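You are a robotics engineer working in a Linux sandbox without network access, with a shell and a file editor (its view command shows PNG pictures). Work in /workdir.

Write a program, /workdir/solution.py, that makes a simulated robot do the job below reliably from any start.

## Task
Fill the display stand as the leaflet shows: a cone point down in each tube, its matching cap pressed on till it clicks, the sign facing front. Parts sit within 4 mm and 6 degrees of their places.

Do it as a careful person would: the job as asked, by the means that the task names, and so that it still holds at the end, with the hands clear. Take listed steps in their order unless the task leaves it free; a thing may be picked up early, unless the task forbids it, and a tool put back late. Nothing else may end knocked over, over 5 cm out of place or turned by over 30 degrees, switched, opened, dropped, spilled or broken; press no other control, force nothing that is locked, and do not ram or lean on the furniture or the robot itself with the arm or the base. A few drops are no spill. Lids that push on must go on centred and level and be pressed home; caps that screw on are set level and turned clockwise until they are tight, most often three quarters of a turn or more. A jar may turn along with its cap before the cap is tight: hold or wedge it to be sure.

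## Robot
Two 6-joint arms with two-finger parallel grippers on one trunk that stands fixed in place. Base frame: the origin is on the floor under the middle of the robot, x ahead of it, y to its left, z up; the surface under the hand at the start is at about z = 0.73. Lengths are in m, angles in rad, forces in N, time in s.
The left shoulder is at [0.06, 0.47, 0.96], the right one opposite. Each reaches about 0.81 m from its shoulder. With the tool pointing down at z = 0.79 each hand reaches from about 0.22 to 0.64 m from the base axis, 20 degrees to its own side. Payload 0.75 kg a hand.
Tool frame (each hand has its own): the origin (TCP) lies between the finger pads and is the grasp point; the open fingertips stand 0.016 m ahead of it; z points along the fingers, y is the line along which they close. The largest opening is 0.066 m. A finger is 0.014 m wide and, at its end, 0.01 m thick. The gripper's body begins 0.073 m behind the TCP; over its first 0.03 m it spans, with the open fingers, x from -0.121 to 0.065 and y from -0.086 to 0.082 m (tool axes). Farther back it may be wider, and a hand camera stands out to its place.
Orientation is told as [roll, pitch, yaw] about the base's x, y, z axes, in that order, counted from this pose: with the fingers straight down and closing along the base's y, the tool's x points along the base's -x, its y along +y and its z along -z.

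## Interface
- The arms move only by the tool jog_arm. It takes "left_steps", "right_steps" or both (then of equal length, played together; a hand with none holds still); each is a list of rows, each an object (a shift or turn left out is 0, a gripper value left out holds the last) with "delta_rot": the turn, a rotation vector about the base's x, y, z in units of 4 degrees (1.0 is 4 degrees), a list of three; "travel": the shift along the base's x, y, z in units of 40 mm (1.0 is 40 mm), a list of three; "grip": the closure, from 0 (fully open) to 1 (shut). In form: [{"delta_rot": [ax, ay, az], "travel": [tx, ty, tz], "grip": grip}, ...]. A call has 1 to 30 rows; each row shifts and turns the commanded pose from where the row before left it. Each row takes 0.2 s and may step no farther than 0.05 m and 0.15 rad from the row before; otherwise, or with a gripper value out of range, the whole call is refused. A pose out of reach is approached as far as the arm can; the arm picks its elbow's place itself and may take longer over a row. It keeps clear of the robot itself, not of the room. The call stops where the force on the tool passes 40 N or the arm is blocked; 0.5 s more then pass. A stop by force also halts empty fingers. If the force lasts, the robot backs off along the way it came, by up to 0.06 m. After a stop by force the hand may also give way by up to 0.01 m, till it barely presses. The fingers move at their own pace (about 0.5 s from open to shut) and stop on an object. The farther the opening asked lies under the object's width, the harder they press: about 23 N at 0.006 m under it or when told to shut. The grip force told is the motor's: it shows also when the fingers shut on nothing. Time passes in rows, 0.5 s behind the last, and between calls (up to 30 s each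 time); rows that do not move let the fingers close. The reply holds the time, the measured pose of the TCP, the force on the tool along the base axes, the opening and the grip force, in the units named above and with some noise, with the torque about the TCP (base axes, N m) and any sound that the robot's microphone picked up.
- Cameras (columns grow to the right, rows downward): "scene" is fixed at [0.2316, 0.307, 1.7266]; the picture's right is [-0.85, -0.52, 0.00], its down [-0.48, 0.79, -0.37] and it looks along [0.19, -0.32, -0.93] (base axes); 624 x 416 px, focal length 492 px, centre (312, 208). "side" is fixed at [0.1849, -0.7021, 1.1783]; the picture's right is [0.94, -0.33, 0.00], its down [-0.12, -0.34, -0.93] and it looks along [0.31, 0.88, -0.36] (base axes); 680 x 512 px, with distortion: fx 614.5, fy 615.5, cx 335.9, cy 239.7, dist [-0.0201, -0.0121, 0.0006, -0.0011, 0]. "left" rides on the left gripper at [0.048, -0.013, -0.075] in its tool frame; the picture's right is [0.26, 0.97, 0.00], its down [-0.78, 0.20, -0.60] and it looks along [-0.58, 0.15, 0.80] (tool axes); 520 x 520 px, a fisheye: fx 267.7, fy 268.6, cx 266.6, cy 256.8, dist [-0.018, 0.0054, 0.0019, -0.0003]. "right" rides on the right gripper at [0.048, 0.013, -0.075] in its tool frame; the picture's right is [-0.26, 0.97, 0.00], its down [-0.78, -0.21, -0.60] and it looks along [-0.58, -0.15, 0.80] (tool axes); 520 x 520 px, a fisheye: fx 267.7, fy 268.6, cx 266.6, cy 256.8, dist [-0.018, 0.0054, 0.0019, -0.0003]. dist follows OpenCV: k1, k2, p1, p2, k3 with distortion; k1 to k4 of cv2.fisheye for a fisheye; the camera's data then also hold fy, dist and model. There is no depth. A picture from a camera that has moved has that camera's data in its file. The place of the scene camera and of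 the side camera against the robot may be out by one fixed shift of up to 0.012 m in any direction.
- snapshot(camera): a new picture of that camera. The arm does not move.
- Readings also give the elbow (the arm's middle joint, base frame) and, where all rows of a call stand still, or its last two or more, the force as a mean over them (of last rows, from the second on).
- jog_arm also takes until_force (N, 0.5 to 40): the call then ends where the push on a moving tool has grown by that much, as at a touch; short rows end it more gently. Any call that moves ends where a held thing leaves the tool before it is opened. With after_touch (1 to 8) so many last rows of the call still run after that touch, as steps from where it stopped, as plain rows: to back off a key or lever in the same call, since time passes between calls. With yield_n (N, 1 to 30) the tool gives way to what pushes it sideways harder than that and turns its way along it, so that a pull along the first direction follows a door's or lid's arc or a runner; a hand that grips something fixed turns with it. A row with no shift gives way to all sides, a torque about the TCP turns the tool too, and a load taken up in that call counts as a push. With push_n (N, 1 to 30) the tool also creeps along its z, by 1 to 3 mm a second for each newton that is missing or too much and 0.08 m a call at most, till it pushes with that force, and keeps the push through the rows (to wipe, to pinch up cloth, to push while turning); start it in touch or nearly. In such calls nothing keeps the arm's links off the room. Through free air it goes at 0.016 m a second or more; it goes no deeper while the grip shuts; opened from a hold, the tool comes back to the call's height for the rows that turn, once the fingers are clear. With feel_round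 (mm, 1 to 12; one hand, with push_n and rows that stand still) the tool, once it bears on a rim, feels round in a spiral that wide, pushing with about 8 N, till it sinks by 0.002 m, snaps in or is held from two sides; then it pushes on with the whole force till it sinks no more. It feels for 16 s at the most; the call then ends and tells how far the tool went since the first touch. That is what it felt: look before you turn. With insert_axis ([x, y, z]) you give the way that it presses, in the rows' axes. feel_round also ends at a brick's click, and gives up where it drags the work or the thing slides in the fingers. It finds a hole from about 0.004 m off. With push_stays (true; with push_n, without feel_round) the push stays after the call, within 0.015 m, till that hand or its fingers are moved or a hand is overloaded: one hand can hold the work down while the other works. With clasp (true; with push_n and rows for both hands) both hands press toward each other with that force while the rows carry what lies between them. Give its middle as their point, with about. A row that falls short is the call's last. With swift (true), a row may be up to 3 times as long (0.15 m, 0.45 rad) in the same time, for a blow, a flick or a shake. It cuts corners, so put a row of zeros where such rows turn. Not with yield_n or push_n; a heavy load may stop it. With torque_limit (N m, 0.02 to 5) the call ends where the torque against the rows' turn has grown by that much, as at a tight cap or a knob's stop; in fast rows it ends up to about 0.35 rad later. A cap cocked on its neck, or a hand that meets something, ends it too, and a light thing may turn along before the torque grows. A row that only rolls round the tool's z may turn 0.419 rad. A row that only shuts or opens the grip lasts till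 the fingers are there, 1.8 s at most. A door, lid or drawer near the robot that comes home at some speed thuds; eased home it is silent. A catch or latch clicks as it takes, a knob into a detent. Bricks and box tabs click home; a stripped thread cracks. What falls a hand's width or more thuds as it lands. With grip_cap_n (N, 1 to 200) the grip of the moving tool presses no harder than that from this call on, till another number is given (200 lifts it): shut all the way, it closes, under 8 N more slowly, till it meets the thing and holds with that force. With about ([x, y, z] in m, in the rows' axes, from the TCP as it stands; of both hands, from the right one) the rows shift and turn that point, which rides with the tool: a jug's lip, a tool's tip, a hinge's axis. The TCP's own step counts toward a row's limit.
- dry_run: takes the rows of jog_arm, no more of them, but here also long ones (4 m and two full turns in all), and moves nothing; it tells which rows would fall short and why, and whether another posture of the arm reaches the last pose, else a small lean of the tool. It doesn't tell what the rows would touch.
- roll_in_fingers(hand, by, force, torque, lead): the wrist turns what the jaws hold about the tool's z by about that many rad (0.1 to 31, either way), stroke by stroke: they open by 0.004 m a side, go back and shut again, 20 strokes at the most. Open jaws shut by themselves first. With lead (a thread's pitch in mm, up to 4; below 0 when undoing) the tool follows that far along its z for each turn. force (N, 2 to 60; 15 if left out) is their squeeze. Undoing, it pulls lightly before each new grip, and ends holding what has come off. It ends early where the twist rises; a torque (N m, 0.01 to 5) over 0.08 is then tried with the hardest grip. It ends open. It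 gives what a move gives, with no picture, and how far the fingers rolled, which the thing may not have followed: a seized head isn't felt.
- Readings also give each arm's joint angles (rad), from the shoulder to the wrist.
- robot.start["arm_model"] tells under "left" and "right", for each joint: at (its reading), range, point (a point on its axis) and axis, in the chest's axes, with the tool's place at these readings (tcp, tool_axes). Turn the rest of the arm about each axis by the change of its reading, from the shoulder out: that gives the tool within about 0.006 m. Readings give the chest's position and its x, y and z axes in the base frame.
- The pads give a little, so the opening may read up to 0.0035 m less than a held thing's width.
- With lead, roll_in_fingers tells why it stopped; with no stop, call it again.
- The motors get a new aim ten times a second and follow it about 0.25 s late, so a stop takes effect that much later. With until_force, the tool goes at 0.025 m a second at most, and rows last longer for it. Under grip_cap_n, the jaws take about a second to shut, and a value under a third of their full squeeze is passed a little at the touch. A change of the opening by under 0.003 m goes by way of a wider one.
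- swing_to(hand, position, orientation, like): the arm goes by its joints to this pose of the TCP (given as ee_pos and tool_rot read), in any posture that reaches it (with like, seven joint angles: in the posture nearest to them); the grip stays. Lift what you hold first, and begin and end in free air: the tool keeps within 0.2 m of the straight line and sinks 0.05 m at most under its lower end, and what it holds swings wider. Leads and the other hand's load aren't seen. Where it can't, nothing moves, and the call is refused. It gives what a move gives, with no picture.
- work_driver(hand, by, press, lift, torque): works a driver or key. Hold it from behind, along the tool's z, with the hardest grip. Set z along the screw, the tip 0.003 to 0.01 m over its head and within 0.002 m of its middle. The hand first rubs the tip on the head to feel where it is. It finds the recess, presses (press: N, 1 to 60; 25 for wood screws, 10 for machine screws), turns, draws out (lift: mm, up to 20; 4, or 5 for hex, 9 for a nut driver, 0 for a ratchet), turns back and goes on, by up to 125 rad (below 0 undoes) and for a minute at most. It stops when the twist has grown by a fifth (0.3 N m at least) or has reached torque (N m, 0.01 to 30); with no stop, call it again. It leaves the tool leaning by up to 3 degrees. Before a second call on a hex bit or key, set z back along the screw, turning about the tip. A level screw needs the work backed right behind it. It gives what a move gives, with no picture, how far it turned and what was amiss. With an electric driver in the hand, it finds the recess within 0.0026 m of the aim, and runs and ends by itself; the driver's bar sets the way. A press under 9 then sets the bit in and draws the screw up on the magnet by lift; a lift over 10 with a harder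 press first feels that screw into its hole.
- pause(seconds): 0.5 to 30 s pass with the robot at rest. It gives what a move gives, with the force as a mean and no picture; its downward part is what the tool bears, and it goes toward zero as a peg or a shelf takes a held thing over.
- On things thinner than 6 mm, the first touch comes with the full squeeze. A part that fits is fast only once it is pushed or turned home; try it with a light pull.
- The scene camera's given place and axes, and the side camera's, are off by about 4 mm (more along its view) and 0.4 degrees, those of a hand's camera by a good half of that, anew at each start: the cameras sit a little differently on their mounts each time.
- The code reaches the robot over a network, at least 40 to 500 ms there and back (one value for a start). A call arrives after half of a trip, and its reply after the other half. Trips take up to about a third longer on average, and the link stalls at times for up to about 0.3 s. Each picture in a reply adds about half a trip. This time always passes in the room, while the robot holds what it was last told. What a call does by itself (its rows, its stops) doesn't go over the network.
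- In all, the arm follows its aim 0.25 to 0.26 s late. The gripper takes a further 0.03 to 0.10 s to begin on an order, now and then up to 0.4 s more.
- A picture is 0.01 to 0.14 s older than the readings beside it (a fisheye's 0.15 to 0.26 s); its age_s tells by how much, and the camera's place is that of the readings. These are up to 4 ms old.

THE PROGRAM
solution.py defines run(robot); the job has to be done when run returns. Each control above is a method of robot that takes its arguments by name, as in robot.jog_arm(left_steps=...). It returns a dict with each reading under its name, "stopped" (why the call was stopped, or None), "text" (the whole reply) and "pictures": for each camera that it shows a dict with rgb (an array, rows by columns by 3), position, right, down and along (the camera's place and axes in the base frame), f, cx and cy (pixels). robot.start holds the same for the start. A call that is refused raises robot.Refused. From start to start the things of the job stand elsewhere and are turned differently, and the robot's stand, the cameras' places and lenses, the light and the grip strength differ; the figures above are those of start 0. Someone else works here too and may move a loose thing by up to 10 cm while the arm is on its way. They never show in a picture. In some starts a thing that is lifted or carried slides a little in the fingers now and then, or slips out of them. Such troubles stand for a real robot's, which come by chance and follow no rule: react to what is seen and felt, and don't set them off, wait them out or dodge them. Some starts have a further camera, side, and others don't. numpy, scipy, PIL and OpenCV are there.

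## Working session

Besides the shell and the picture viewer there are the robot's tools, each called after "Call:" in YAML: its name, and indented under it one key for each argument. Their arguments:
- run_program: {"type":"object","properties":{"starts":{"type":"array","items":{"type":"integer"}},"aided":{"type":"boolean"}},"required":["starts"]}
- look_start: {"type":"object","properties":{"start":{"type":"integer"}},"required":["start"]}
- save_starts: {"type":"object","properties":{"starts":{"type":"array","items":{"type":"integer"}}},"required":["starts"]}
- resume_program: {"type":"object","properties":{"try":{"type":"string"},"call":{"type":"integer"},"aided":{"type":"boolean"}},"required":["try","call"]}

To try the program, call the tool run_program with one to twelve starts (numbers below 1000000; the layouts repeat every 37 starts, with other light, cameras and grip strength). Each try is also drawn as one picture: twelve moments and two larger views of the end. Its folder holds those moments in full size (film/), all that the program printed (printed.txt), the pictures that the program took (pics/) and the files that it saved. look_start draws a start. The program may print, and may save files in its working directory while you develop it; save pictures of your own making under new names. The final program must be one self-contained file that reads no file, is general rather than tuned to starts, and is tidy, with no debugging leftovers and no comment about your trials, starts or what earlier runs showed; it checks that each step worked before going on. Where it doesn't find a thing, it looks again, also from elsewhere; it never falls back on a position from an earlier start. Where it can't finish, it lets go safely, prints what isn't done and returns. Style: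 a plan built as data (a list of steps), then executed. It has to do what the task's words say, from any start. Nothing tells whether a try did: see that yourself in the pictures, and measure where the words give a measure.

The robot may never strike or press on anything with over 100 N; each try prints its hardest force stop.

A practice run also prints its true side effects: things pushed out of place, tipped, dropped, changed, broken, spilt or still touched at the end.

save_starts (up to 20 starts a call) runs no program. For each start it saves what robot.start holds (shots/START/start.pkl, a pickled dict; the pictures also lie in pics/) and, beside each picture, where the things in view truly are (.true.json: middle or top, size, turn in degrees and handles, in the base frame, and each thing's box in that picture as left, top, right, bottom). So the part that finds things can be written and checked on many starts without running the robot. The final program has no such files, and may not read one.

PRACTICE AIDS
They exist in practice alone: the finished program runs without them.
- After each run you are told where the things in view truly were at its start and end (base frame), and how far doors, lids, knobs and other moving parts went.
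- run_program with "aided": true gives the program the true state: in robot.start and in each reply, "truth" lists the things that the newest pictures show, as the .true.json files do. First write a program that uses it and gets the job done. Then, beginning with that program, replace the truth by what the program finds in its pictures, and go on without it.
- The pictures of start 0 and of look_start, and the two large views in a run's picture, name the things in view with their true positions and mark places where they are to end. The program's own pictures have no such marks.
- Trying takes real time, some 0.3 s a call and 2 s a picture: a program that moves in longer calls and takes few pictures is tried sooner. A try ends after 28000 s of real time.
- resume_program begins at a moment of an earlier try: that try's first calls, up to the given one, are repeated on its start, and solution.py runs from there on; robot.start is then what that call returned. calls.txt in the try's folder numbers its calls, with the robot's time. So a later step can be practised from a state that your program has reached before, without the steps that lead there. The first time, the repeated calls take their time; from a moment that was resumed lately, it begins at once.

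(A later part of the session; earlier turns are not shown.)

```bash
cd /workdir; cat src/d_shapes.py src/e_world.py
```

```text
from c_edges import *  # DEV

# ------------------------------------------------------------------ shapes
#
# Each shape stands on the origin of its own axes, z up; faint is the contrast at which its edges begin to count.

TABLE = 0.73


def lattice(low, high, z, step):
    """Points that cover a level rectangle."""
    xs, ys = (np.linspace(a, b, int((b - a) / step) + 2) for a, b in zip(low[:2], high[:2]))
    return np.array([(x, y, z) for x in xs for y in ys])


class Block:
    """Boxes with an outline, patches of colour to know them by, and the seats that hold parts."""

    faint = 0.04

    def __init__(self, boxes, edges, patches, seats=(), symmetry=2):
        self.boxes = np.array(boxes, float)
        self.edges, self.patches, self.symmetry = edges, patches, symmetry
        self.seats = np.array(seats, float)
        self.height = self.boxes[:, 1, 2].max()
        self.skin = np.concatenate([edges[:, 0]] + [lattice(low, high, high[2], 0.012) for low, high in self.boxes])
        self.top_edges = edges[(np.abs(edges[:, 1, 2]) < 0.01) & (edges[:, 0, 2] > 0.01)]

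    def outline(self, eye):
        return self.edges[~self.hides(eye, self.edges[:, 0], slack=0.0004, lift=0.002)]

    def hides(self, eye, P, slack=-0.001, lift=0.0):
        sunk = np.any([np.all((P > low + 1e-4) & (P < high - 1e-4), -1) for low, high in self.boxes], 0)
        P = P + lift * sunk[..., None] * UP
        return np.any([behind_box(eye, P, low, high, slack) for low, high in self.boxes], 0)

    def width(self, G):
        """The width between jaws that have the pose G."""
        return float(np.ptp(self.boxes[0], axis=0)[np.argmax(np.abs(G[:3, 1]))])


class Rod:
    """A round part, straight or tapered; rim is -1 where its ends always look brighter than what is behind them."""

    def __init__(self, height, r_foot, r_top, faint, rim=0.0):
        self.height, self.r_foot, self.r_top, self.faint, self.rim = height, r_foot, r_top, faint, rim
        self.skin = np.concatenate([ring(k * height * UP, r_foot + k * (r_top - r_foot), n=10)[:, 0]
                                    for k in np.linspace(0, 1, int(height / 0.008) + 2)])

    def outline(self, eye):
        top, toward = self.height * UP, np.arctan2(eye[1], eye[0])
        parts = [flanks(eye, 0 * UP, top, self.r_foot, self.r_top, step=0.005)]
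        for centre, radius, whole in ((top, self.r_top, eye[2] > self.height), (0 * UP, self.r_foot, eye[2] < 0)):
            if whole:
                parts.append(ring(centre, radius, n=24))
            elif np.hypot(eye[0], eye[1]) > 1.2 * radius:
                parts.append(ring(centre, radius, self.rim, n=10, start=toward - 1.3, sweep=2.6))
        return np.concatenate(parts)

    def hides(self, eye, P):
        return behind_rod(eye, P, 0 * UP, self.height * UP, max(self.r_foot, self.r_top) + 0.001)

    def width(self, G):
        return 2 * float(np.interp(apply(G, PINCH)[2], (0, self.height), (self.r_foot, self.r_top)))


class Leaflet:
    """An A3 sheet that leans back on its easel, facing -y, with the origin under its plan of the stand."""

    lean, symmetry, height, faint = 0.5, 1, 0.266, 0.04

    def __init__(self):
        corners = self.on_sheet([(-0.064, 0.0105), (0.064, 0.0105), (0.064, 0.117), (-0.064, 0.117)])
        rim = self.on_sheet([(-0.334, 0.297), (-0.334, 0), (0.086, 0), (0.086, 0.297)])
        middle = corners.mean(0)
        panel = [line(a, b, unit((a + b) / 2 - middle)) for a, b in zip(corners, np.roll(corners, 1, 0))]
        self.edges = np.concatenate(panel + [line(a, b, step=0.01) for a, b in zip(rim, rim[1:])])
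        self.top_edges = np.concatenate([panel[0][::3], panel[1], panel[2][::3], panel[3]])
        self.dots = self.on_sheet([(u, v) for v in (0.052, 0.095) for u in (-0.039, 0, 0.039)])
        self.patches = [("dark", self.on_sheet([(u, v) for u in np.linspace(-0.056, 0.056, 7) for v in (0.032, 0.074)])),
                        ("paper", self.on_sheet([(u, v) for u in (-0.072, 0.074) for v in (0.032, 0.074)]))]
        self.skin = self.on_sheet(lattice((-0.334, 0), (0.086, 0.297), 0, 0.015)[:, :2])

    def on_sheet(self, uv):
        return np.asarray(uv) @ [[1, 0, 0], [0, np.sin(self.lean), np.cos(self.lean)]] + 0.005 * UP

    def outline(self, eye):
        return self.edges

    def hides(self, eye, P):
        R = rot([-self.lean, 0, 0])
        return behind_box(eye @ R, P @ R, (-0.334, -0.003, 0), (0.086, 0.003, 0.302), -0.002)


def stand_shape():
    """Three tiers, lowest at the front (-y): a slot for the sign, then two rows of holes."""
    half = 0.075
    profile = [(-0.06, 0), (-0.06, 0.016), (-0.036, 0.016), (-0.036, 0.036),
               (0.012, 0.036), (0.012, 0.056), (0.06, 0.056), (0.06, 0)]
    holes = np.array([(x, y, z) for y, z in ((-0.012, 0.036), (0.036, 0.056)) for x in (-0.046, 0, 0.046)])
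    edges = [line((-half, *profile[k]), (half, *profile[k])) for k in (1, 3, 5, 6)]
    edges += [line((x, *a), (x, *b)) for x in (-half, half) for a, b in zip(profile, profile[1:])]
    edges += [ring(hole - 0.0016 * UP, 0.0101, bright=1) for hole in holes]
    boxes = [((-half, y, 0), (half, 0.06, z)) for y, z in profile[1:6:2]]
    between = np.concatenate([holes + [x, 0, 0] for x in (-0.02, 0.02)] + [holes[:3] * [1.4, 0, 0] + [0, -0.048, 0.016]])
    return Block(boxes, np.concatenate(edges), [("green", between)], holes - 0.0278 * UP, symmetry=1)


def rack_shape(half, height, colour, seats, hole=0.0):
    low, high = np.array([-half[0], -half[1], 0]), np.array([half[0], half[1], height])
    rims = [ring(np.array([x, y, height]), hole, n=12) for x, y, _ in seats if hole]
    return Block([(low, high)], np.concatenate([box_edges(low, high)] + rims),
                 [(colour, lattice(low + 0.007, high - 0.007, height, 0.04))], seats)


def sign_shape():
    low, high = (-0.045, -0.0015, 0), (0.045, 0.0015, 0.042)
    corners = [line((x, low[1], z), (x, high[1], z), step=0.001) for x in (low[0], high[0]) for z in (low[2], high[2])]
    return Block([(low, high)], np.concatenate([box_edges(low, high, step=0.003)] + corners), [])


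STAND = stand_shape()
TUBE_RACK = rack_shape((0.072, 0.048), 0.0305, "slate",
                       [(x, y, 0.006) for y in (-0.023, 0.023) for x in (-0.046, 0, 0.046)], hole=0.01)
CONE_RACK = rack_shape((0.0417, 0.0712), 0.034, "brown",
                       [(x, y, 0.008) for y in (-0.045, 0, 0.045) for x in (-0.019, 0.019)])
SIGN_HOLDER = rack_shape((0.055, 0.025), 0.0148, "brown", [(0, 0, 0.006)])
SIGN = sign_shape()
LEAFLET = Leaflet()
TUBE = Rod(0.117, 0.0095, 0.0095, faint=0.015, rim=-1)
CONE = Rod(0.109, 0.0033, 0.0067, faint=0.025)
CAP = Rod(0.015, 0.0118, 0.0118, faint=0.025)
for _n in "STAND TUBE_RACK CONE_RACK SIGN_HOLDER SIGN LEAFLET TUBE CONE CAP".split(): globals()[_n].tag = _n  # DEV
Block.__reduce__ = Rod.__reduce__ = Leaflet.__reduce__ = lambda self: self.tag  # DEV

# The hand, in the tool's axes. The fingers lie a little off the tool's axis, toward the camera.

FINGER_X = 0.0038
FINGER_END = 0.016
PINCH = np.array([FINGER_X, 0.0, 0.008])
FULL_OPENING = 0.066
CAMERA_MOUNT = {"left": pose(rot([-0.544, -0.4185, 1.264]), [0.0477, -0.0127, -0.0755]),
                "right": pose(rot([-0.448, -0.5825, 1.759]), [0.0477, 0.0127, -0.0755])}
HAND_BALLS = np.array([(0, 0, -0.01, 0.025), (0, 0, -0.05, 0.045), (0, 0.04, -0.11, 0.06), (0, -0.04, -0.11, 0.06),
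                       (0.05, 0, -0.09, 0.035), (-0.085, 0, -0.12, 0.05), (0, 0, -0.17, 0.045)])


def frustum(*sections):
    """The corners of rectangles (x0, x1, y0, y1, z)."""
    return np.array([(x, y, z) for x0, x1, y0, y1, z in sections for x in (x0, x1) for y in (y0, y1)])


def hand_hulls(opening):
    """Convex pieces of the hand, the fingers' first."""
    finger = [frustum((-0.0048, 0.0048, 0, 0.002, FINGER_END), (-0.0253, 0.017, 0.0056, 0.027, -0.04)),
              frustum((-0.028, 0.02, 0.005, 0.026, -0.04), (-0.028, 0.025, 0.006, 0.028, -0.05),
                      (-0.028, 0.024, 0.008, 0.032, -0.075))]
    hulls = [(piece + [FINGER_X, opening / 2, 0]) * [1, s, 1] for piece in finger for s in (1, -1)]
    boxes = [(-0.023, 0.026, -0.085, 0.085, -0.074, -0.107), (-0.042, 0.024, -0.02, 0.02, -0.08, -0.15),
             (0.026, 0.065, -0.026, 0.026, -0.076, -0.1), (-0.035, 0.035, -0.035, 0.035, -0.145, -0.225)]
    back_camera = frustum((-0.121, -0.1, -0.024, 0.024, -0.088), (-0.121, -0.04, -0.024, 0.024, -0.1),
                          (-0.121, -0.04, -0.024, 0.024, -0.148))
    return hulls + [back_camera] + [frustum((*box[:4], box[4]), (*box[:4], box[5])) for box in boxes]


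def finger_outline(eye, opening):
    """The edges of the fingertips that stand out against the table."""
    edges = []
    for s in (1, -1):
        def at(x, y, z):
            return FINGER_X + x, s * (opening / 2 + y), z
        out = np.array([0.0, s, 0.0])
        edges.append(line(at(0.0048, 0.0019, FINGER_END), at(0.0104, 0.0143, -0.012), out, 0.002))
        if s * eye[1] < opening / 2 - 0.003:
            edges.append(line(at(-0.0048, -0.0001, FINGER_END), at(-0.0253, 0.0056, -0.04), -out, 0.0025))
            edges.append(line(at(-0.004, -0.0001, FINGER_END), at(0.004, -0.0001, FINGER_END), -out, 0.0015))
    return np.concatenate(edges)
from d_shapes import *  # DEV

# ------------------------------------------------------ what is known of the room
#
# One Gaussian state holds the errors of both arms' readings and of every body's place.
# Each outline that is fitted to a picture narrows it.


class Body:
    """A thing whose pose is told in its parent's axes (None: the room's). It has no place till it is put."""

    def __init__(self, world, name, shape, colour=None):
        self.world, self.name, self.shape, self.colour = world, name, shape, colour
        self.slot = world.allot(np.ones(6))
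        self.parent = self.local = self.pivot = None
        self.last_seen, self.not_at = None, []
        world.things.append(self)

    def put(self, parent, local, doubt, pivot=(0, 0, 0)):
        """Give the body a place, in doubt by shifts along its own axes and turns about the pivot."""
        self.parent, self.local, self.pivot = parent, local, np.array(pivot, float)
        self.world.reset(self.slot, np.maximum(doubt, 1e-5))

    def lose(self):
        if self.known:
            self.last_seen = self.pose()
        self.parent = self.local = None

    def miss(self):
        """Give up a place that has proved wrong."""
        self.not_at.append(self.foot)
        self.lose()

    @property
    def known(self):
        return self.local is not None and (not isinstance(self.parent, Body) or self.parent.known)

    def local_pose(self, x=None):
        if self.local is None:
            raise Trouble(f"the place of the {self.name} is not known")
        error = (self.world.x if x is None else x)[self.slot]
        R = rot(error[3:])
        return self.local @ pose(R, error[:3] + self.pivot - R @ self.pivot)

    def pose(self, x=None):
        return self.local_pose(x) if self.parent is None else self.parent.pose(x) @ self.local_pose(x)

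    def slots(self):
        return self.slot if self.parent is None else np.r_[self.slot, self.parent.slots()]

    @property
    def foot(self):
        return self.pose()[:3, 3]

    @property
    def top(self):
        return apply(self.pose(), self.shape.height * UP)


class Hand:
    """Where a tool and its camera truly are, given the joints' readings."""

    def __init__(self, world, side):
        self.world, self.side = world, side
        self.offsets = world.allot([0.012, 0.015, 0.015, 0.05, 0.05, 0.05])
        self.sag = world.allot([0.002] * 4)
        self.base = world.allot([0.002, 0.002, 0.003, 0.008, 0.008, 0.001])
        self.mount = world.allot([0.002] * 3 + [0.003] * 3)
        self.stray_doubt = np.array([0.0006] * 3 + [0.002] * 3)
        self.stray = world.allot(self.stray_doubt)
        self.q, self.torques, self.opening, self.seen_at = np.zeros(6), np.zeros(6), FULL_OPENING, np.eye(4)

    def read(self, q):
        self.q, self.torques = q, weight_torques(self.side, q)

    def pose(self, x=None, q=None):
        x = self.world.x if x is None else x
        q, torques = (self.q, self.torques) if q is None else (q, weight_torques(self.side, q))
        q = q + x[self.offsets]
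        q[1:5] += x[self.sag] * torques[1:5]
        T = shifted(forward(self.side, q), -SHOULDER[self.side])
        T = shifted(pose(rot(x[self.base][3:]), x[self.base][:3]) @ T, SHOULDER[self.side])
        return nudged(T, x[self.stray])

    def slots(self):
        return np.r_[self.offsets, self.sag, self.base, self.stray]

    def balls(self):
        """The centres and radii of balls that roughly cover the arm."""
        places = chain(self.side, self.q)[1]
        links = np.concatenate([np.linspace(places[1], places[2], 9), np.linspace(places[2], places[4], 9)])
        return np.r_[links, apply(self.pose(), HAND_BALLS[:, :3])], np.r_[[0.045] * 18, HAND_BALLS[:, 3]]

    def lens(self, x=None):
        return nudged(CAMERA_MOUNT[self.side], (self.world.x if x is None else x)[self.mount])

    def joints_for(self, T, near=None):
        """The readings at which the tool truly has this pose; None where it is out of reach."""
        q = inverse(self.side, T, near)
        for _ in range(3):
            if q is not None:
                q = inverse(self.side, T @ inv(self.pose(q=q)) @ forward(self.side, q), near)
        return q

    def wander(self):
        """What the model leaves unexplained holds only near the pose at which it was seen."""
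        T = forward(self.side, self.q)
        way = gap(self.seen_at, T)
        kept = 0.97 * np.exp(-np.linalg.norm(way[:3]) / 0.15 - np.linalg.norm(way[3:]) / 0.8)
        self.world.fade(self.stray, kept, self.stray_doubt)
        self.seen_at = T


class View:
    """A picture from a camera that is fixed in the room, whose place is in doubt by the state's slot."""

    is_fixed = True

    def __init__(self, world, picture, slot):
        self.world, self.picture, self.slot = world, picture, slot
        self.mask = np.zeros((picture.height, picture.width), np.uint8)
        self.mask_arms(world.hands.values())

    def camera(self, x=None):
        return nudged(self.picture.T, (self.world.x if x is None else x)[self.slot])

    def slots(self):
        return self.slot

    def mask_arms(self, hands):
        back = inv(self.camera())
        for hand in hands:
            centres, radii = hand.balls()
            centres = apply(back, centres)
            for centre, radius, px in zip(centres, radii, self.picture.pixels(centres)):
                if centre[2] > 0.02:
                    size = self.picture.focal[0] * radius / np.linalg.norm(centre)
                    cv2.circle(self.mask, (int(px[0]), int(px[1])), int(size) + 2, 1, -1)

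    def clear(self, P):
        """Which points of the room are in the picture and not behind the robot."""
        px = self.picture.project(self.camera(), P)
        return in_frame(self.picture, px) & (read_at(self.mask, px) == 0)

    @cached_property
    def tones(self):
        """The logarithms of the picture's colours, counted from the grey of the table."""
        tones = np.log(cv2.GaussianBlur(self.picture.rgb.astype(np.float32), (0, 0), 0.6) + 4)
        table = lattice((0.22, -0.4), (0.7, 0.5), TABLE, 0.01)
        table = table[self.clear(table)]
        if len(table) < 50:
            return tones - np.median(tones)
        found = read_at(tones, self.picture.project(self.camera(), table))
        light = found.mean(1)
        return tones - np.median(found[light >= np.percentile(light, 40)], 0)

    def tones_at(self, P):
        return read_at(self.tones, self.picture.project(self.camera(), P))


class HandView(View):
    """A picture from a hand's camera."""

    is_fixed = False

    def __init__(self, hand, picture):
        self.world, self.hand, self.picture = hand.world, hand, picture
        self.mask = np.zeros((picture.height, picture.width), np.uint8)
        for hull in hand_hulls(hand.opening)[:4]:
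            between = np.linspace(0, 1, 5)[:, None, None, None]
            cloud = (hull[:, None] * between + hull[None] * (1 - between)).reshape(-1, 3)
            cv2.fillConvexPoly(self.mask, cv2.convexHull(picture.project(hand.lens(), cloud).astype(np.int32)), 1)
        self.mask[465:] = 1
        self.mask = cv2.dilate(self.mask, np.ones((5, 5)))
        self.mask_arms(other for other in self.world.hands.values() if other is not hand)

    def camera(self, x=None):
        return self.hand.pose(x) @ self.hand.lens(x)

    def slots(self):
        return np.r_[self.hand.slots(), self.hand.mount]


@dataclass
class Sighting:
    """A fitted outline in the camera's axes, its points in the body's own, and the state that would follow from it."""
    x: np.ndarray
    P: np.ndarray
    hits: np.ndarray
    outline: np.ndarray
    points: np.ndarray
    surprise: float

    @property
    def share(self):
        return float(self.hits.mean()) if len(self.hits) else 0.0

    @property
    def score(self):
        return len(self.hits) * (self.share - 0.6)

    def stressing(self, chosen):
        """The share of the outline that was found, with some chosen samples counting for half."""
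        return (self.share + self.hits[chosen].mean()) / 2 if chosen.sum() > 3 and len(self.hits) else self.share

    @property
    def foot(self):
        return self.points[:len(self.hits), 2] < 0.002

    @property
    def foot_share(self):
        return self.stressing(self.foot)

    @property
    def contour_share(self):
        points, along = self.outline[:, 0], self.outline[:, 1]
        sides = unit(np.cross(points, along)) @ points.T
        return self.stressing(np.all(sides > -2e-4, 1) | np.all(sides < 2e-4, 1))


class World:
    def __init__(self):
        self.x, self.P = np.zeros(0), np.zeros((0, 0))
        self.things = []
        self.hands = {side: Hand(self, side) for side in SIDE}

    @property
    def bodies(self):
        return [body for body in self.things if body.known]

    def allot(self, doubt):
        slot = len(self.x) + np.arange(len(doubt))
        self.x, self.P = np.pad(self.x, (0, len(doubt))), np.pad(self.P, (0, len(doubt)))
        self.reset(slot, doubt)
        return slot

    def fade(self, slot, kept, doubt):
        self.x[slot] *= kept
        self.P[slot] *= kept
        self.P[:, slot] *= kept
        self.P[slot, slot] += (1 - kept ** 2) * np.square(doubt)

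    def reset(self, slot, doubt):
        self.fade(slot, 0.0, doubt)

    def loosen(self, slot, doubt):
        self.P[slot, slot] += np.square(doubt)

    def accept(self, sighting):
        self.x, self.P = sighting.x, sighting.P

    def hidden(self, eye, P, subject):
        """Which points of a body lie behind another. Cones show through the tubes, and tubes round the cones."""
        out = np.zeros(P.shape[:-1], bool)
        for body in self.bodies:
            if body is not subject and {body.shape, subject.shape} != {TUBE, CONE}:
                back = inv(body.pose())
                out |= body.shape.hides(apply(back, eye), apply(back, P))
        return out

    def linearise(self, relation, slots):
        """The covariance of a pose that depends on the state, and the state's best answer to a change in it."""
        slots, T = np.unique(slots), relation(self.x)
        H = np.zeros((6, len(self.x)))
        for k in slots:
            x = self.x.copy()
            x[k] += 1e-6
            moved_T = relation(x)
            turn = moved_T[:3, :3] @ T[:3, :3].T
            H[:, k] = np.r_[moved_T[:3, 3] - T[:3, 3], turn[2, 1], turn[0, 2], turn[1, 0]] / 1e-6
        cov = H @ self.P @ H.T + 1e-11 * np.eye(6)
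        return cov, np.linalg.solve(cov, H @ self.P).T

    def pin(self, view, body, doubt):
        """Tie a body's place on the table to where a view shows it, so that it shares the camera's error."""
        camera = view.camera()
        cov, gain = self.linearise(lambda x: camera @ inv(view.camera(x)) @ body.pose(x), np.r_[view.slots(), body.slot])
        info = np.diag(np.array([1 / doubt[0], 1 / doubt[0], 0, 0, 0, 1 / doubt[1]]) ** 2)
        self.P -= gain @ (cov - np.linalg.inv(np.linalg.inv(cov) + info)) @ gain.T

    def fit(self, picture, relation, slots, outline_at, faint, sample_noise=1.0):
        """Fit an outline, whose pose in the camera's axes is relation(state)."""
        cov, gain = self.linearise(relation, slots)

        def select(y):
            outline = outline_at(self.x + gain @ y)
            return lambda z: moved(relation(self.x + gain @ z), outline)

        fits = [fit_outline(picture, select, y, cov, (5, 2.5), faint, sample_noise)
                for y in first_guesses(picture, select, cov, faint)]
        best = max(fits, key=lambda f: f.hits.sum() - 0.5 * f.x @ np.linalg.solve(cov, f.x))
        x, P = self.x + gain @ best.x, self.P - gain @ (cov - best.cov) @ gain.T
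        surprise = float(np.sqrt(best.x @ np.linalg.solve(cov, best.x)))
        return Sighting(x, P, best.hits, best.outline, apply(inv(relation(x)), best.outline[:, 0]), surprise)

    def sight(self, view, body):
        """Fit a body's outline to a view."""

        def outline_at(x):
            T, camera = body.pose(x), view.camera(x)
            outline = body.shape.outline(apply(inv(T), camera[:3, 3]))
            P = apply(view.camera() @ inv(camera) @ T, outline[:, 0])
            return outline[view.clear(P) & ~self.hidden(camera[:3, 3], apply(T, outline[:, 0]), body)]

        return self.fit(view.picture, lambda x: inv(view.camera(x)) @ body.pose(x),
                        np.r_[view.slots(), body.slots()], outline_at, body.shape.faint)

    def sight_fingers(self, view):
        hand = view.hand
        outline = finger_outline(hand.lens()[:3, 3], hand.opening)
        return self.fit(view.picture, lambda x: inv(hand.lens(x)), hand.mount, lambda x: outline, 0.1, 0.7)


def first_guesses(picture, select, cov, faint, count=3):
    """Where the doubt spans many pixels, search it on a grid and return the likeliest starts for a fit."""
    place = select(np.zeros(6))
    outline = place(np.zeros(6))
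    if len(outline) < 4:
        return [np.zeros(6)]
    thin = slice(None, None, 1 + len(outline) // 120)
    px = picture.pixels(outline[thin, 0])
    normal = unit(picture.pixels(outline[thin, 0] + 1e-4 * outline[thin, 1]) - px)[:, ::-1] * [1, -1]
    root = np.linalg.cholesky(cov)
    J = np.stack([(picture.pixels(place(1e-3 * c)[thin, 0]) - px) / 1e-3 for c in root.T], -1)
    _, spans, ways = np.linalg.svd(np.einsum("ni,nik->nk", normal, J) / np.sqrt(len(px)), full_matrices=False)
    wide = int(min(np.sum(spans > 1.2), 3))
    if wide == 0:
        return [np.zeros(6)]
    step = max(1.5, (np.prod(7 * spans[:wide]) / 20000) ** (1 / wide))
    axes = [np.arange(-int(3.5 * s / step), int(3.5 * s / step) + 1) * step / s for s in spans[:wide]]
    grid = np.stack(np.meshgrid(*axes, indexing="ij"), -1)
    soft = cv2.GaussianBlur(np.log(picture.rgb.astype(np.float32) + 25), (0, 0), 0.6 * step + 0.4)
    at = px + np.einsum("nik,...k->...ni", J @ ways[:wide].T, grid)
    across = step * normal
    contrast = np.square(read_at(soft, at + across) - read_at(soft, at - across)).mean(-1) / (4 * faint) ** 2
    score = 0.4 * (contrast / (1 + contrast)).sum(-1) - 0.5 * np.square(grid).sum(-1)
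    peaks = np.argwhere(score == ndimage.maximum_filter(score, 3))
    peaks = peaks[np.argsort(-score[tuple(peaks.T)])[:count]]
    return [root @ ways[:wide].T @ grid[tuple(k)] for k in peaks]
```

```bash
cd /workdir; cat src/f_find.py src/g_arm.py
```

```text
from e_world import *  # DEV

# ----------------------------------------------------------- finding things
#
# A picture is redrawn as seen from straight above, once for each level at which a shape has marks.
# The marks (edges and patches of colour) are then tried at every place and turn.

CELL = 0.0025
WORK_AREA = np.array([(0.16, -0.5), (0.9, 0.56)])
HUES = {"green": 2.41, "brown": 0.47, "yellow": 0.98, "pink": -0.52}
GREYS = {"slate": (-0.55, 0.35), "paper": (0.25, 0.55), "white": (0.3, 1.5)}
COLOURS = ("brown", "white", "pink")
PINCHED = np.array([0.001, 0.0003, 0.001, 0.01, 0.03, 0])
SWUNG = np.array([0.0008, 0.0003, 0.0008, 0.01, 0.04, 0])
SLID = np.array([0.002, 0.0003, 0.006, 0.01, 0.04, 0])
SHIFTS = [(swing, SWUNG, 2) for swing in (0, 0.1, -0.1, 0.2, -0.2, 0.32, -0.32, 0.45, -0.45, 0.6, -0.6)] + [(0, SLID, 9)]


def likeness(tones, colour):
    """How well tones match a named colour, from 0 to 1."""
    red, green, blue = np.moveaxis(tones, -1, 0)
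    a, b = red - (green + blue) / 2, 0.866 * (green - blue)
    light = (red + green + blue) / 3
    if colour == "dark":
        return np.clip(-light / 0.5, 0, 1)
    grey = 1 / (1 + (a * a + b * b) / 0.14 ** 2)
    if colour in HUES:
        return (1 - grey) * np.exp(-np.square(wrap(np.arctan2(b, a) - HUES[colour]) / 0.45))
    level, spread = GREYS[colour]
    return grey * np.exp(-np.square((light - level) / spread))


def colour_at(view, P):
    """The name of the colour that most of these points show, or None."""
    P = P[view.clear(P)]
    if len(P) == 0:
        return None
    tones = view.tones_at(P)
    votes = {colour: np.median(likeness(tones, colour)) for colour in COLOURS}
    best = max(votes, key=votes.get)
    return best if votes[best] > 0.35 else None


def cone_colour(view, cone):
    P = apply(cone.pose(), np.outer(np.linspace(0.06, 0.1, 9), UP))
    return colour_at(view, P[~view.world.hidden(view.camera()[:3, 3], P, cone)])


def print_share(view, sign, side):
    """The share of one of the sign's faces that is darker than what lies round it."""
    x, z = np.meshgrid(np.arange(-0.038, 0.0385, 0.0005), np.arange(0.012, 0.0385, 0.0005))
    P = apply(sign.pose(), np.dstack([x, np.full_like(x, side * 0.0015), z]))
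    light = view.tones_at(P).mean(-1)
    return float(np.mean((cv2.morphologyEx(light, cv2.MORPH_CLOSE, np.ones((15, 15))) - light > 0.1) & view.clear(P)))


class Charts:
    """What a view shows over an area of the table, level by level, apart from the bodies that are known."""

    def __init__(self, view, area):
        self.view, self.charts = view, {}
        self.grid = np.stack(np.meshgrid(*(np.arange(a, b, CELL) for a, b in area.T), indexing="ij"), -1)
        self.taken = view.mask.copy()
        for body in view.world.bodies:
            P = apply(inv(view.camera()) @ body.pose(), body.shape.skin)
            if P[:, 2].min() > 0:
                cv2.fillConvexPoly(self.taken, cv2.convexHull(view.picture.pixels(P).astype(np.int32)), 1)

    def chart(self, level, feature):
        """The match with a colour's name, or with an edge's direction in twelfths of a half turn."""
        if level not in self.charts:
            P = np.dstack([self.grid, np.full(self.grid.shape[:2], TABLE + level)])
            px = self.view.picture.project(self.view.camera(), P).astype(np.float32)
            tones = read_at(self.view.tones, px)
            slopes = [cv2.Sobel(tones, -1, *order, scale=0.125) for order in ((0, 1), (1, 0))]
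            clear = in_frame(self.view.picture, px) & (read_at(self.taken, px) == 0)
            self.charts[level] = {"tones": tones, "slopes": slopes, "clear": clear}
        known = self.charts[level]
        if feature not in known:
            known[feature] = np.where(known["clear"], self.match(known, feature), 0.2).astype(np.float32)
        return known[feature]

    @staticmethod
    def match(known, feature):
        if feature == "white":
            light = known["tones"].mean(-1)
            above = light - cv2.morphologyEx(light, cv2.MORPH_OPEN, np.ones((15, 15)))
            return likeness(known["tones"], feature) * np.clip(above / 0.08, 0, 1)
        if isinstance(feature, str):
            return likeness(known["tones"], feature)
        c, s = np.float32([np.cos(feature * np.pi / 12), np.sin(feature * np.pi / 12)])
        dx, dy = known["slopes"]
        across, along = np.square(c * dy - s * dx).mean(-1), np.square(c * dx + s * dy).mean(-1)
        return across / (across + 2 * along + 0.03 ** 2)


def search(view, edges, patches, turns, area=WORK_AREA, count=3):
    """The best (score, pose) for marks that stand on the table within an area."""
    points = np.concatenate([edges[:, 0]] + [P for _, P in patches])
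    pad = int(np.linalg.norm(points[:, :2], axis=1).max() / CELL) + 2
    charts = Charts(view, area + pad * CELL * np.array([[-1], [1]]))
    rows, columns = np.array(charts.grid.shape[:2]) - 2 * pad

    def mean(P, features):
        total = np.zeros((rows, columns), np.float32)
        for (x, y, z), feature in zip(P, features):
            i, j = pad + round(x / CELL), pad + round(y / CELL)
            total += charts.chart(round(z / 0.004) * 0.004, feature)[i:i + rows, j:j + columns]
        return total / len(P)

    edges = edges[::1 + len(edges) // 100]
    best, best_turn = np.zeros((2, rows, columns), np.float32)
    for turn in turns:
        T = flat_pose(0, 0, turn, 0)
        turned = moved(T, edges)
        directions = np.round(np.arctan2(turned[:, 1, 1], turned[:, 1, 0]) * 12 / np.pi).astype(int) % 12
        score = mean(turned[:, 0], directions.tolist())
        for colour, P in patches:
            score *= np.sqrt(mean(apply(T, P), [colour] * len(P)))
        best_turn[score > best] = turn
        best = np.maximum(best, score)
    peaks = np.argwhere((best == ndimage.maximum_filter(best, 7)) & (best > 0.1))
    peaks = peaks[np.argsort(-best[tuple(peaks.T)])[:count]]
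    return [(float(best[i, j]), flat_pose(*charts.grid[i + pad, j + pad], best_turn[i, j], TABLE)) for i, j in peaks]


def marks(body):
    """The edges, patches and turns by which a body that stands on the table is sought."""
    shape = body.shape
    if shape is CAP:
        top = CAP.height * UP
        return ring(top, CAP.r_top, n=24), [(body.colour, ring(top, 0.006, n=8)[:, 0])] * 2, [0.0]
    return shape.top_edges, shape.patches, np.arange(0, 2 * np.pi / shape.symmetry, np.pi / 36)


def around(point, radius):
    return np.clip(point[:2] + [[-radius], [radius]], *WORK_AREA)


def find(view, body, area=WORK_AREA):
    """Seek a lost body in a view and put it where its outline fits best; of like turns, in the one nearest to its last."""
    world, round_, last_seen = view.world, body.shape is CAP, body.last_seen
    yaw = 0.0 if last_seen is None else yaw_of(last_seen)

    def attempt(T):
        turn = 0.0 if round_ else yaw + wrap(body.shape.symmetry * (yaw_of(T) - yaw)) / body.shape.symmetry
        body.put(None, flat_pose(*T[:2, 3], turn, TABLE), [0.05, 0.05, 0, 0, 0, 0 if round_ else 0.3])
        world.pin(view, body, (0.004, 0.05))
        return world.sight(view, body)

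    rated = []
    for score, T in search(view, *marks(body), area):
        if view.is_fixed and any(np.linalg.norm(T[:2, 3] - spot[:2]) < 0.02 for spot in body.not_at):
            continue
        state = world.x.copy(), world.P.copy()
        sighting = attempt(T)
        fits = len(sighting.hits) >= 15 and sighting.contour_share > (0.7 if view.is_fixed else 0.6)
        rated.append((score * sighting.contour_share * fits, T))
        trace("find", name=body.name, score=score, share=sighting.contour_share, n=len(sighting.hits), T=T)  # DEV
        world.x, world.P = state
    body.lose()
    body.last_seen = last_seen
    rating, T = max(rated, key=first, default=(0, None))
    if rating > (0.45 if round_ else 0.24):
        world.accept(attempt(T))
    return body.known


def hold(hand, part, local, doubt):
    part.put(hand, local, doubt, pivot=apply(inv(local), PINCH))


def track(view, part, knocked=False):
    """Measure how a held part lies in the fingers. A knock swings it easily; that it has slid needs clear proof."""
    world, hand, was = view.world, part.parent, part.local_pose()
    x, P = world.x, world.P

    def rate(sighting):
        swing = rotvec(was[:3, :3].T @ part.local_pose(sighting.x)[:3, :3])[1]
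        return sighting.score + np.sum(sighting.hits[sighting.foot] - 0.6) - (15 if knocked else 60) * abs(swing)

    sighting = world.sight(view, part)
    trace("sight", name=part.name, sighting=sighting, slot=part.slot)  # DEV
    best = rate(sighting), sighting, part.local, part.pivot
    for swing, doubt, proof in SHIFTS:
        if best[1].foot_share > (0.9 if abs(swing) < 0.2 and doubt is SWUNG else 0.8):
            continue
        world.x, world.P = x.copy(), P.copy()
        R = rot([0, swing, 0])
        hold(hand, part, pose(R, PINCH - R @ PINCH) @ was, doubt)
        sighting = world.sight(view, part)
        if rate(sighting) - proof > best[0] and sighting.foot_share > 0.7:
            best = rate(sighting) - proof, sighting, part.local, part.pivot
            trace("sight", name=f"{'SLID' if doubt is SLID else 'SWUNG'} {(gap(was, part.local_pose(sighting.x)) * 1000).round()} " + part.name, sighting=sighting, slot=part.slot)  # DEV
    world.x, world.P = x, P
    _, sighting, part.local, part.pivot = best
    if sighting.foot_share > 0.5:
        world.accept(sighting)
    return sighting.foot_share > 0.5
from f_find import *  # DEV

# ------------------------------------------------------------------ moving
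#
# A joint stays put till its aim leaves a band of friction, and then trails the aim by the band's edge.
# The aims are given with that lag added; the lag is learnt from where the joints come to rest.

RESTING_LAG = np.array([0.0, -0.024, -0.006, 0.0, 0.0, 0.0])
COMMAND_DOUBT = np.array([0.003, 0.003, 0.005, 0.006, 0.01, 0.006])
STIFFNESS = np.array([100.0, 250.0, 225.0, 15.0, 37.0, 10.0])
ROW_SHIFT, ROW_TURN = 0.048, 0.145
FAST, SLOW, CREEP = 0.03, 0.008, 0.003


def extent(way):
    """The length of a shift and turn, the turn counted at the end of a lever."""
    return max(np.linalg.norm(way[:3]), 0.2 * np.linalg.norm(way[3:]), 1e-6)


def eased(length, step):
    """The shares of a way after each row, slowing toward its end."""
    shares, left = [], length
    while left > 0:
        left = left - min(step, left / 2) if left > min(step, CREEP) else 0.0
        shares.append(1 - left / length)
    return np.array(shares)


class Arm:
    def __init__(self, robot, world, side):
        self.robot, self.world, self.side, self.hand = robot, world, side, world.hands[side]
        self.sounds, self.has_touched = "", False
        self.take(robot.start)
        self.command = forward(side, self.hand.q + RESTING_LAG)
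        self.way = np.zeros(6)
        self.trim = np.zeros(12)
        self.trim_cov = np.diag(np.r_[COMMAND_DOUBT, [0.002] * 6, [0.001] * 6] ** 2)

    def take(self, reply):
        """Keep the readings of a reply."""
        side = self.side
        angles = joints_from_reading(side, reply[side + "_joint angles"])
        R = Rotation.from_euler("xyz", reply[side + "_tool_rot"]).as_matrix() @ TOOL_DOWN
        self.read_pose(pose(R, reply[side + "_ee_pos"]), angles)
        self.hand.opening = reply[side + "_grip_width"]
        self.squeeze = reply[side + "_gripper_force"]  # DEV
        self.sounds += str(reply.get("heard") or "")
        self.reply = reply

    @property
    def clicked(self):
        """Whether a cap has been heard to snap on, and not to pop off since."""
        return self.sounds.rfind("snap") > self.sounds.rfind("pop")

    def read_pose(self, T, near):
        q = inverse(self.side, T, near)
        self.hand.read(q if q is not None and np.abs(q - near).max() < 0.05 else near)

    def look(self):
        picture = Picture(self.robot.snapshot(camera=self.side)["pictures"][self.side])
        self.read_pose(picture.T @ inv(CAMERA_MOUNT[self.side]), self.hand.q)
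        self.hand.wander()
        trace("look", arm=self, picture=picture)  # DEV
        return HandView(self.hand, picture)

    def lag(self, q, way):
        torque = weight_torques(self.side, q)
        middle = [0, -0.0076 - 0.0024 * torque[1], -0.006, -0.01 * torque[3], -0.005 * torque[4], 0]
        half = [0.0026, 0.0102 + 0.0012 * torque[1], 0.005, 0.003, 0.004, 0.004]
        return middle + self.trim[:6] + way * (half + self.trim[6:])

    def learn(self, distance):
        """Narrow the commanded pose and the lags from where the joints have come to rest."""
        q = self.hand.q
        aims = inverse(self.side, self.command, q)
        if aims is None:
            return
        self.trim_cov[6:12, 6:12] += np.eye(6) * 0.001 ** 2 * min(distance / 0.1, 2.0)
        H = np.hstack([-np.linalg.pinv(jacobian(self.side, q), 1e-2), np.eye(6), np.diag(self.way)])
        miss = aims - q - self.lag(q, self.way)
        noise = np.where(np.abs(self.way) > 0.99, [0.001, 0.0015, 0.002, 0.003, 0.003, 0.003], 0.03)
        gain = np.linalg.solve(H @ self.trim_cov @ H.T + np.diag(noise ** 2), H @ self.trim_cov).T
        change = gain @ miss
        self.trim_cov -= gain @ H @ self.trim_cov
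        self.command, self.trim = nudged(self.command, change[:6]), self.trim + change[6:]

    def play(self, commands, grip=None, **options):
        """Send commanded poses as rows."""
        rows = []
        for T in commands:
            way = gap(self.command, T)
            n = int(max(np.linalg.norm(way[:3]) / ROW_SHIFT, np.linalg.norm(way[3:]) / ROW_TURN)) + 1
            row = {"travel": (way[:3] / n / 0.04).tolist(), "delta_rot": (np.degrees(way[3:]) / n / 4).tolist()}
            rows += [row if grip is None else {**row, "grip": float(np.clip(grip, 0, 1))}] * n
            self.command = T
        for k in range(0, len(rows), 30):
            try:
                self.take(self.robot.jog_arm(**{self.side + "_steps": rows[k:k + 30]}, **options))
            except self.robot.Refused as refusal:
                self.forget_command()
                raise Trouble(f"a move was refused: {refusal}") from refusal
            trace("jog", arm=self, rows=rows[k:k + 30], options=options)  # DEV
            if self.reply["stopped"]:
                self.forget_command()
                raise Trouble("the arm was stopped: " + self.reply["stopped"])

    def forget_command(self):
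        self.way = np.zeros(6)
        self.command = forward(self.side, self.hand.q + self.lag(self.hand.q, self.way))
        self.trim_cov[:6, :6] += np.diag((3 * COMMAND_DOUBT) ** 2)

    def straight_path(self, goals, steps):
        """Joint readings, a row apart, along straight lines through true tool poses."""
        path = [self.hand.q]
        for goal, step in zip(goals, np.broadcast_to(steps, len(goals))):
            end = self.hand.joints_for(goal, path[-1])
            if end is None:
                raise Trouble("a pose is out of reach")
            start = forward(self.side, path[-1])
            way = gap(start, forward(self.side, end))
            for share in eased(extent(way), step):
                path.append(inverse(self.side, nudged(start, way * share), path[-1]))
                if path[-1] is None:
                    raise Trouble("the way leads out of reach")

    def arched_path(self, goal, arch):
        """Joint readings, a row apart, that go evenly to a true tool pose while the shoulder rises and falls."""
        start, end = self.hand.q, self.hand.joints_for(goal)
        if end is None:
            raise Trouble("a pose is out of reach")
        t = np.linspace(0, np.pi, 30)
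        path = start + np.outer(1 - np.cos(t), end - start) / 2
        path[:, 1] -= arch * np.sin(t)
        path[:, 4] = np.minimum(path[:, 4] + arch * np.sin(t) * np.cos(path[:, 3]).clip(0), JOINT_HIGH[4] - 0.05)
        poses = [forward(self.side, q) for q in path]
        along = np.cumsum([0] + [extent(gap(A, B)) for A, B in zip(poses, poses[1:])])
        marks = along[-1] * np.r_[0, eased(along[-1], FAST)]
        return np.column_stack([np.interp(marks, along, angles) for angles in path.T])

    def follow(self, path, opening=None, touching=False):
        """Take the joints along a path. With touching, the tool may be held short of its end."""
        commands = []
        for before, q in zip(path, path[1:]):
            way = np.clip(0.9 * self.way + (q - before) / 0.001, -1, 1)
            if np.abs(way - self.way).max() > 1.2:
                commands.append(forward(self.side, before + self.lag(before, way)))
            commands.append(forward(self.side, q + self.lag(q, way)))
            self.way = way
        self.play(commands, None if opening is None else 1 - opening / FULL_OPENING)
        miss = gap(forward(self.side, path[-1]), forward(self.side, self.hand.q))
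        trace("move", arm=self, miss=miss, touching=touching)  # DEV
        if touching:
            self.has_touched = True
            return
        if extent(miss) > 0.02:
            self.forget_command()
            raise Trouble("the arm fell short")
        self.learn(np.linalg.norm(np.diff(path, axis=0), axis=1).sum() / 2)

    def move(self, *goals, step=FAST, **how):
        """Go straight through true tool poses; step is the length of a row, one for all or one for each."""
        self.follow(self.straight_path(goals, step), **how)

    def settle(self, goal, tolerance):
        """Come to rest this near to a true tool pose, as far as friction allows."""
        for _ in range(3):
            if extent(gap(goal, self.hand.pose())) < tolerance:
                return
            self.move(goal, step=CREEP)

    def give(self, point):
        """How far a point that rides with the tool goes aside for each length that a load lifts it."""
        J = jacobian(self.side, self.hand.q)
        J = J[:3] + np.cross(J[3:].T, point - self.hand.pose()[:3, 3]).T
        way = J @ (J[2] / STIFFNESS)
        return way * [1, 1, 0] / max(way[2], np.linalg.norm(way[:2]))

    def press(self, T, point, forces):
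        """Bear down on a point with these forces, a row each, aiming the joints so that the tool keeps the pose T."""
        q = self.hand.joints_for(T, self.hand.q)
        J = jacobian(self.side, q)
        torque = J.T @ np.r_[-UP, np.cross(point - T[:3, 3], -UP)]
        self.way = np.clip(np.linalg.lstsq(J, np.r_[-UP, 0, 0, 0], rcond=1e-2)[0] / 0.5, -1, 1)
        self.play([forward(self.side, q + self.lag(q, self.way) + force * torque / STIFFNESS) for force in forces])

    def jaws(self, opening, force=None):
        options = {} if force is None else {"grip_cap_n": force}
        self.play([self.command], 1 - opening / FULL_OPENING, **options)
```

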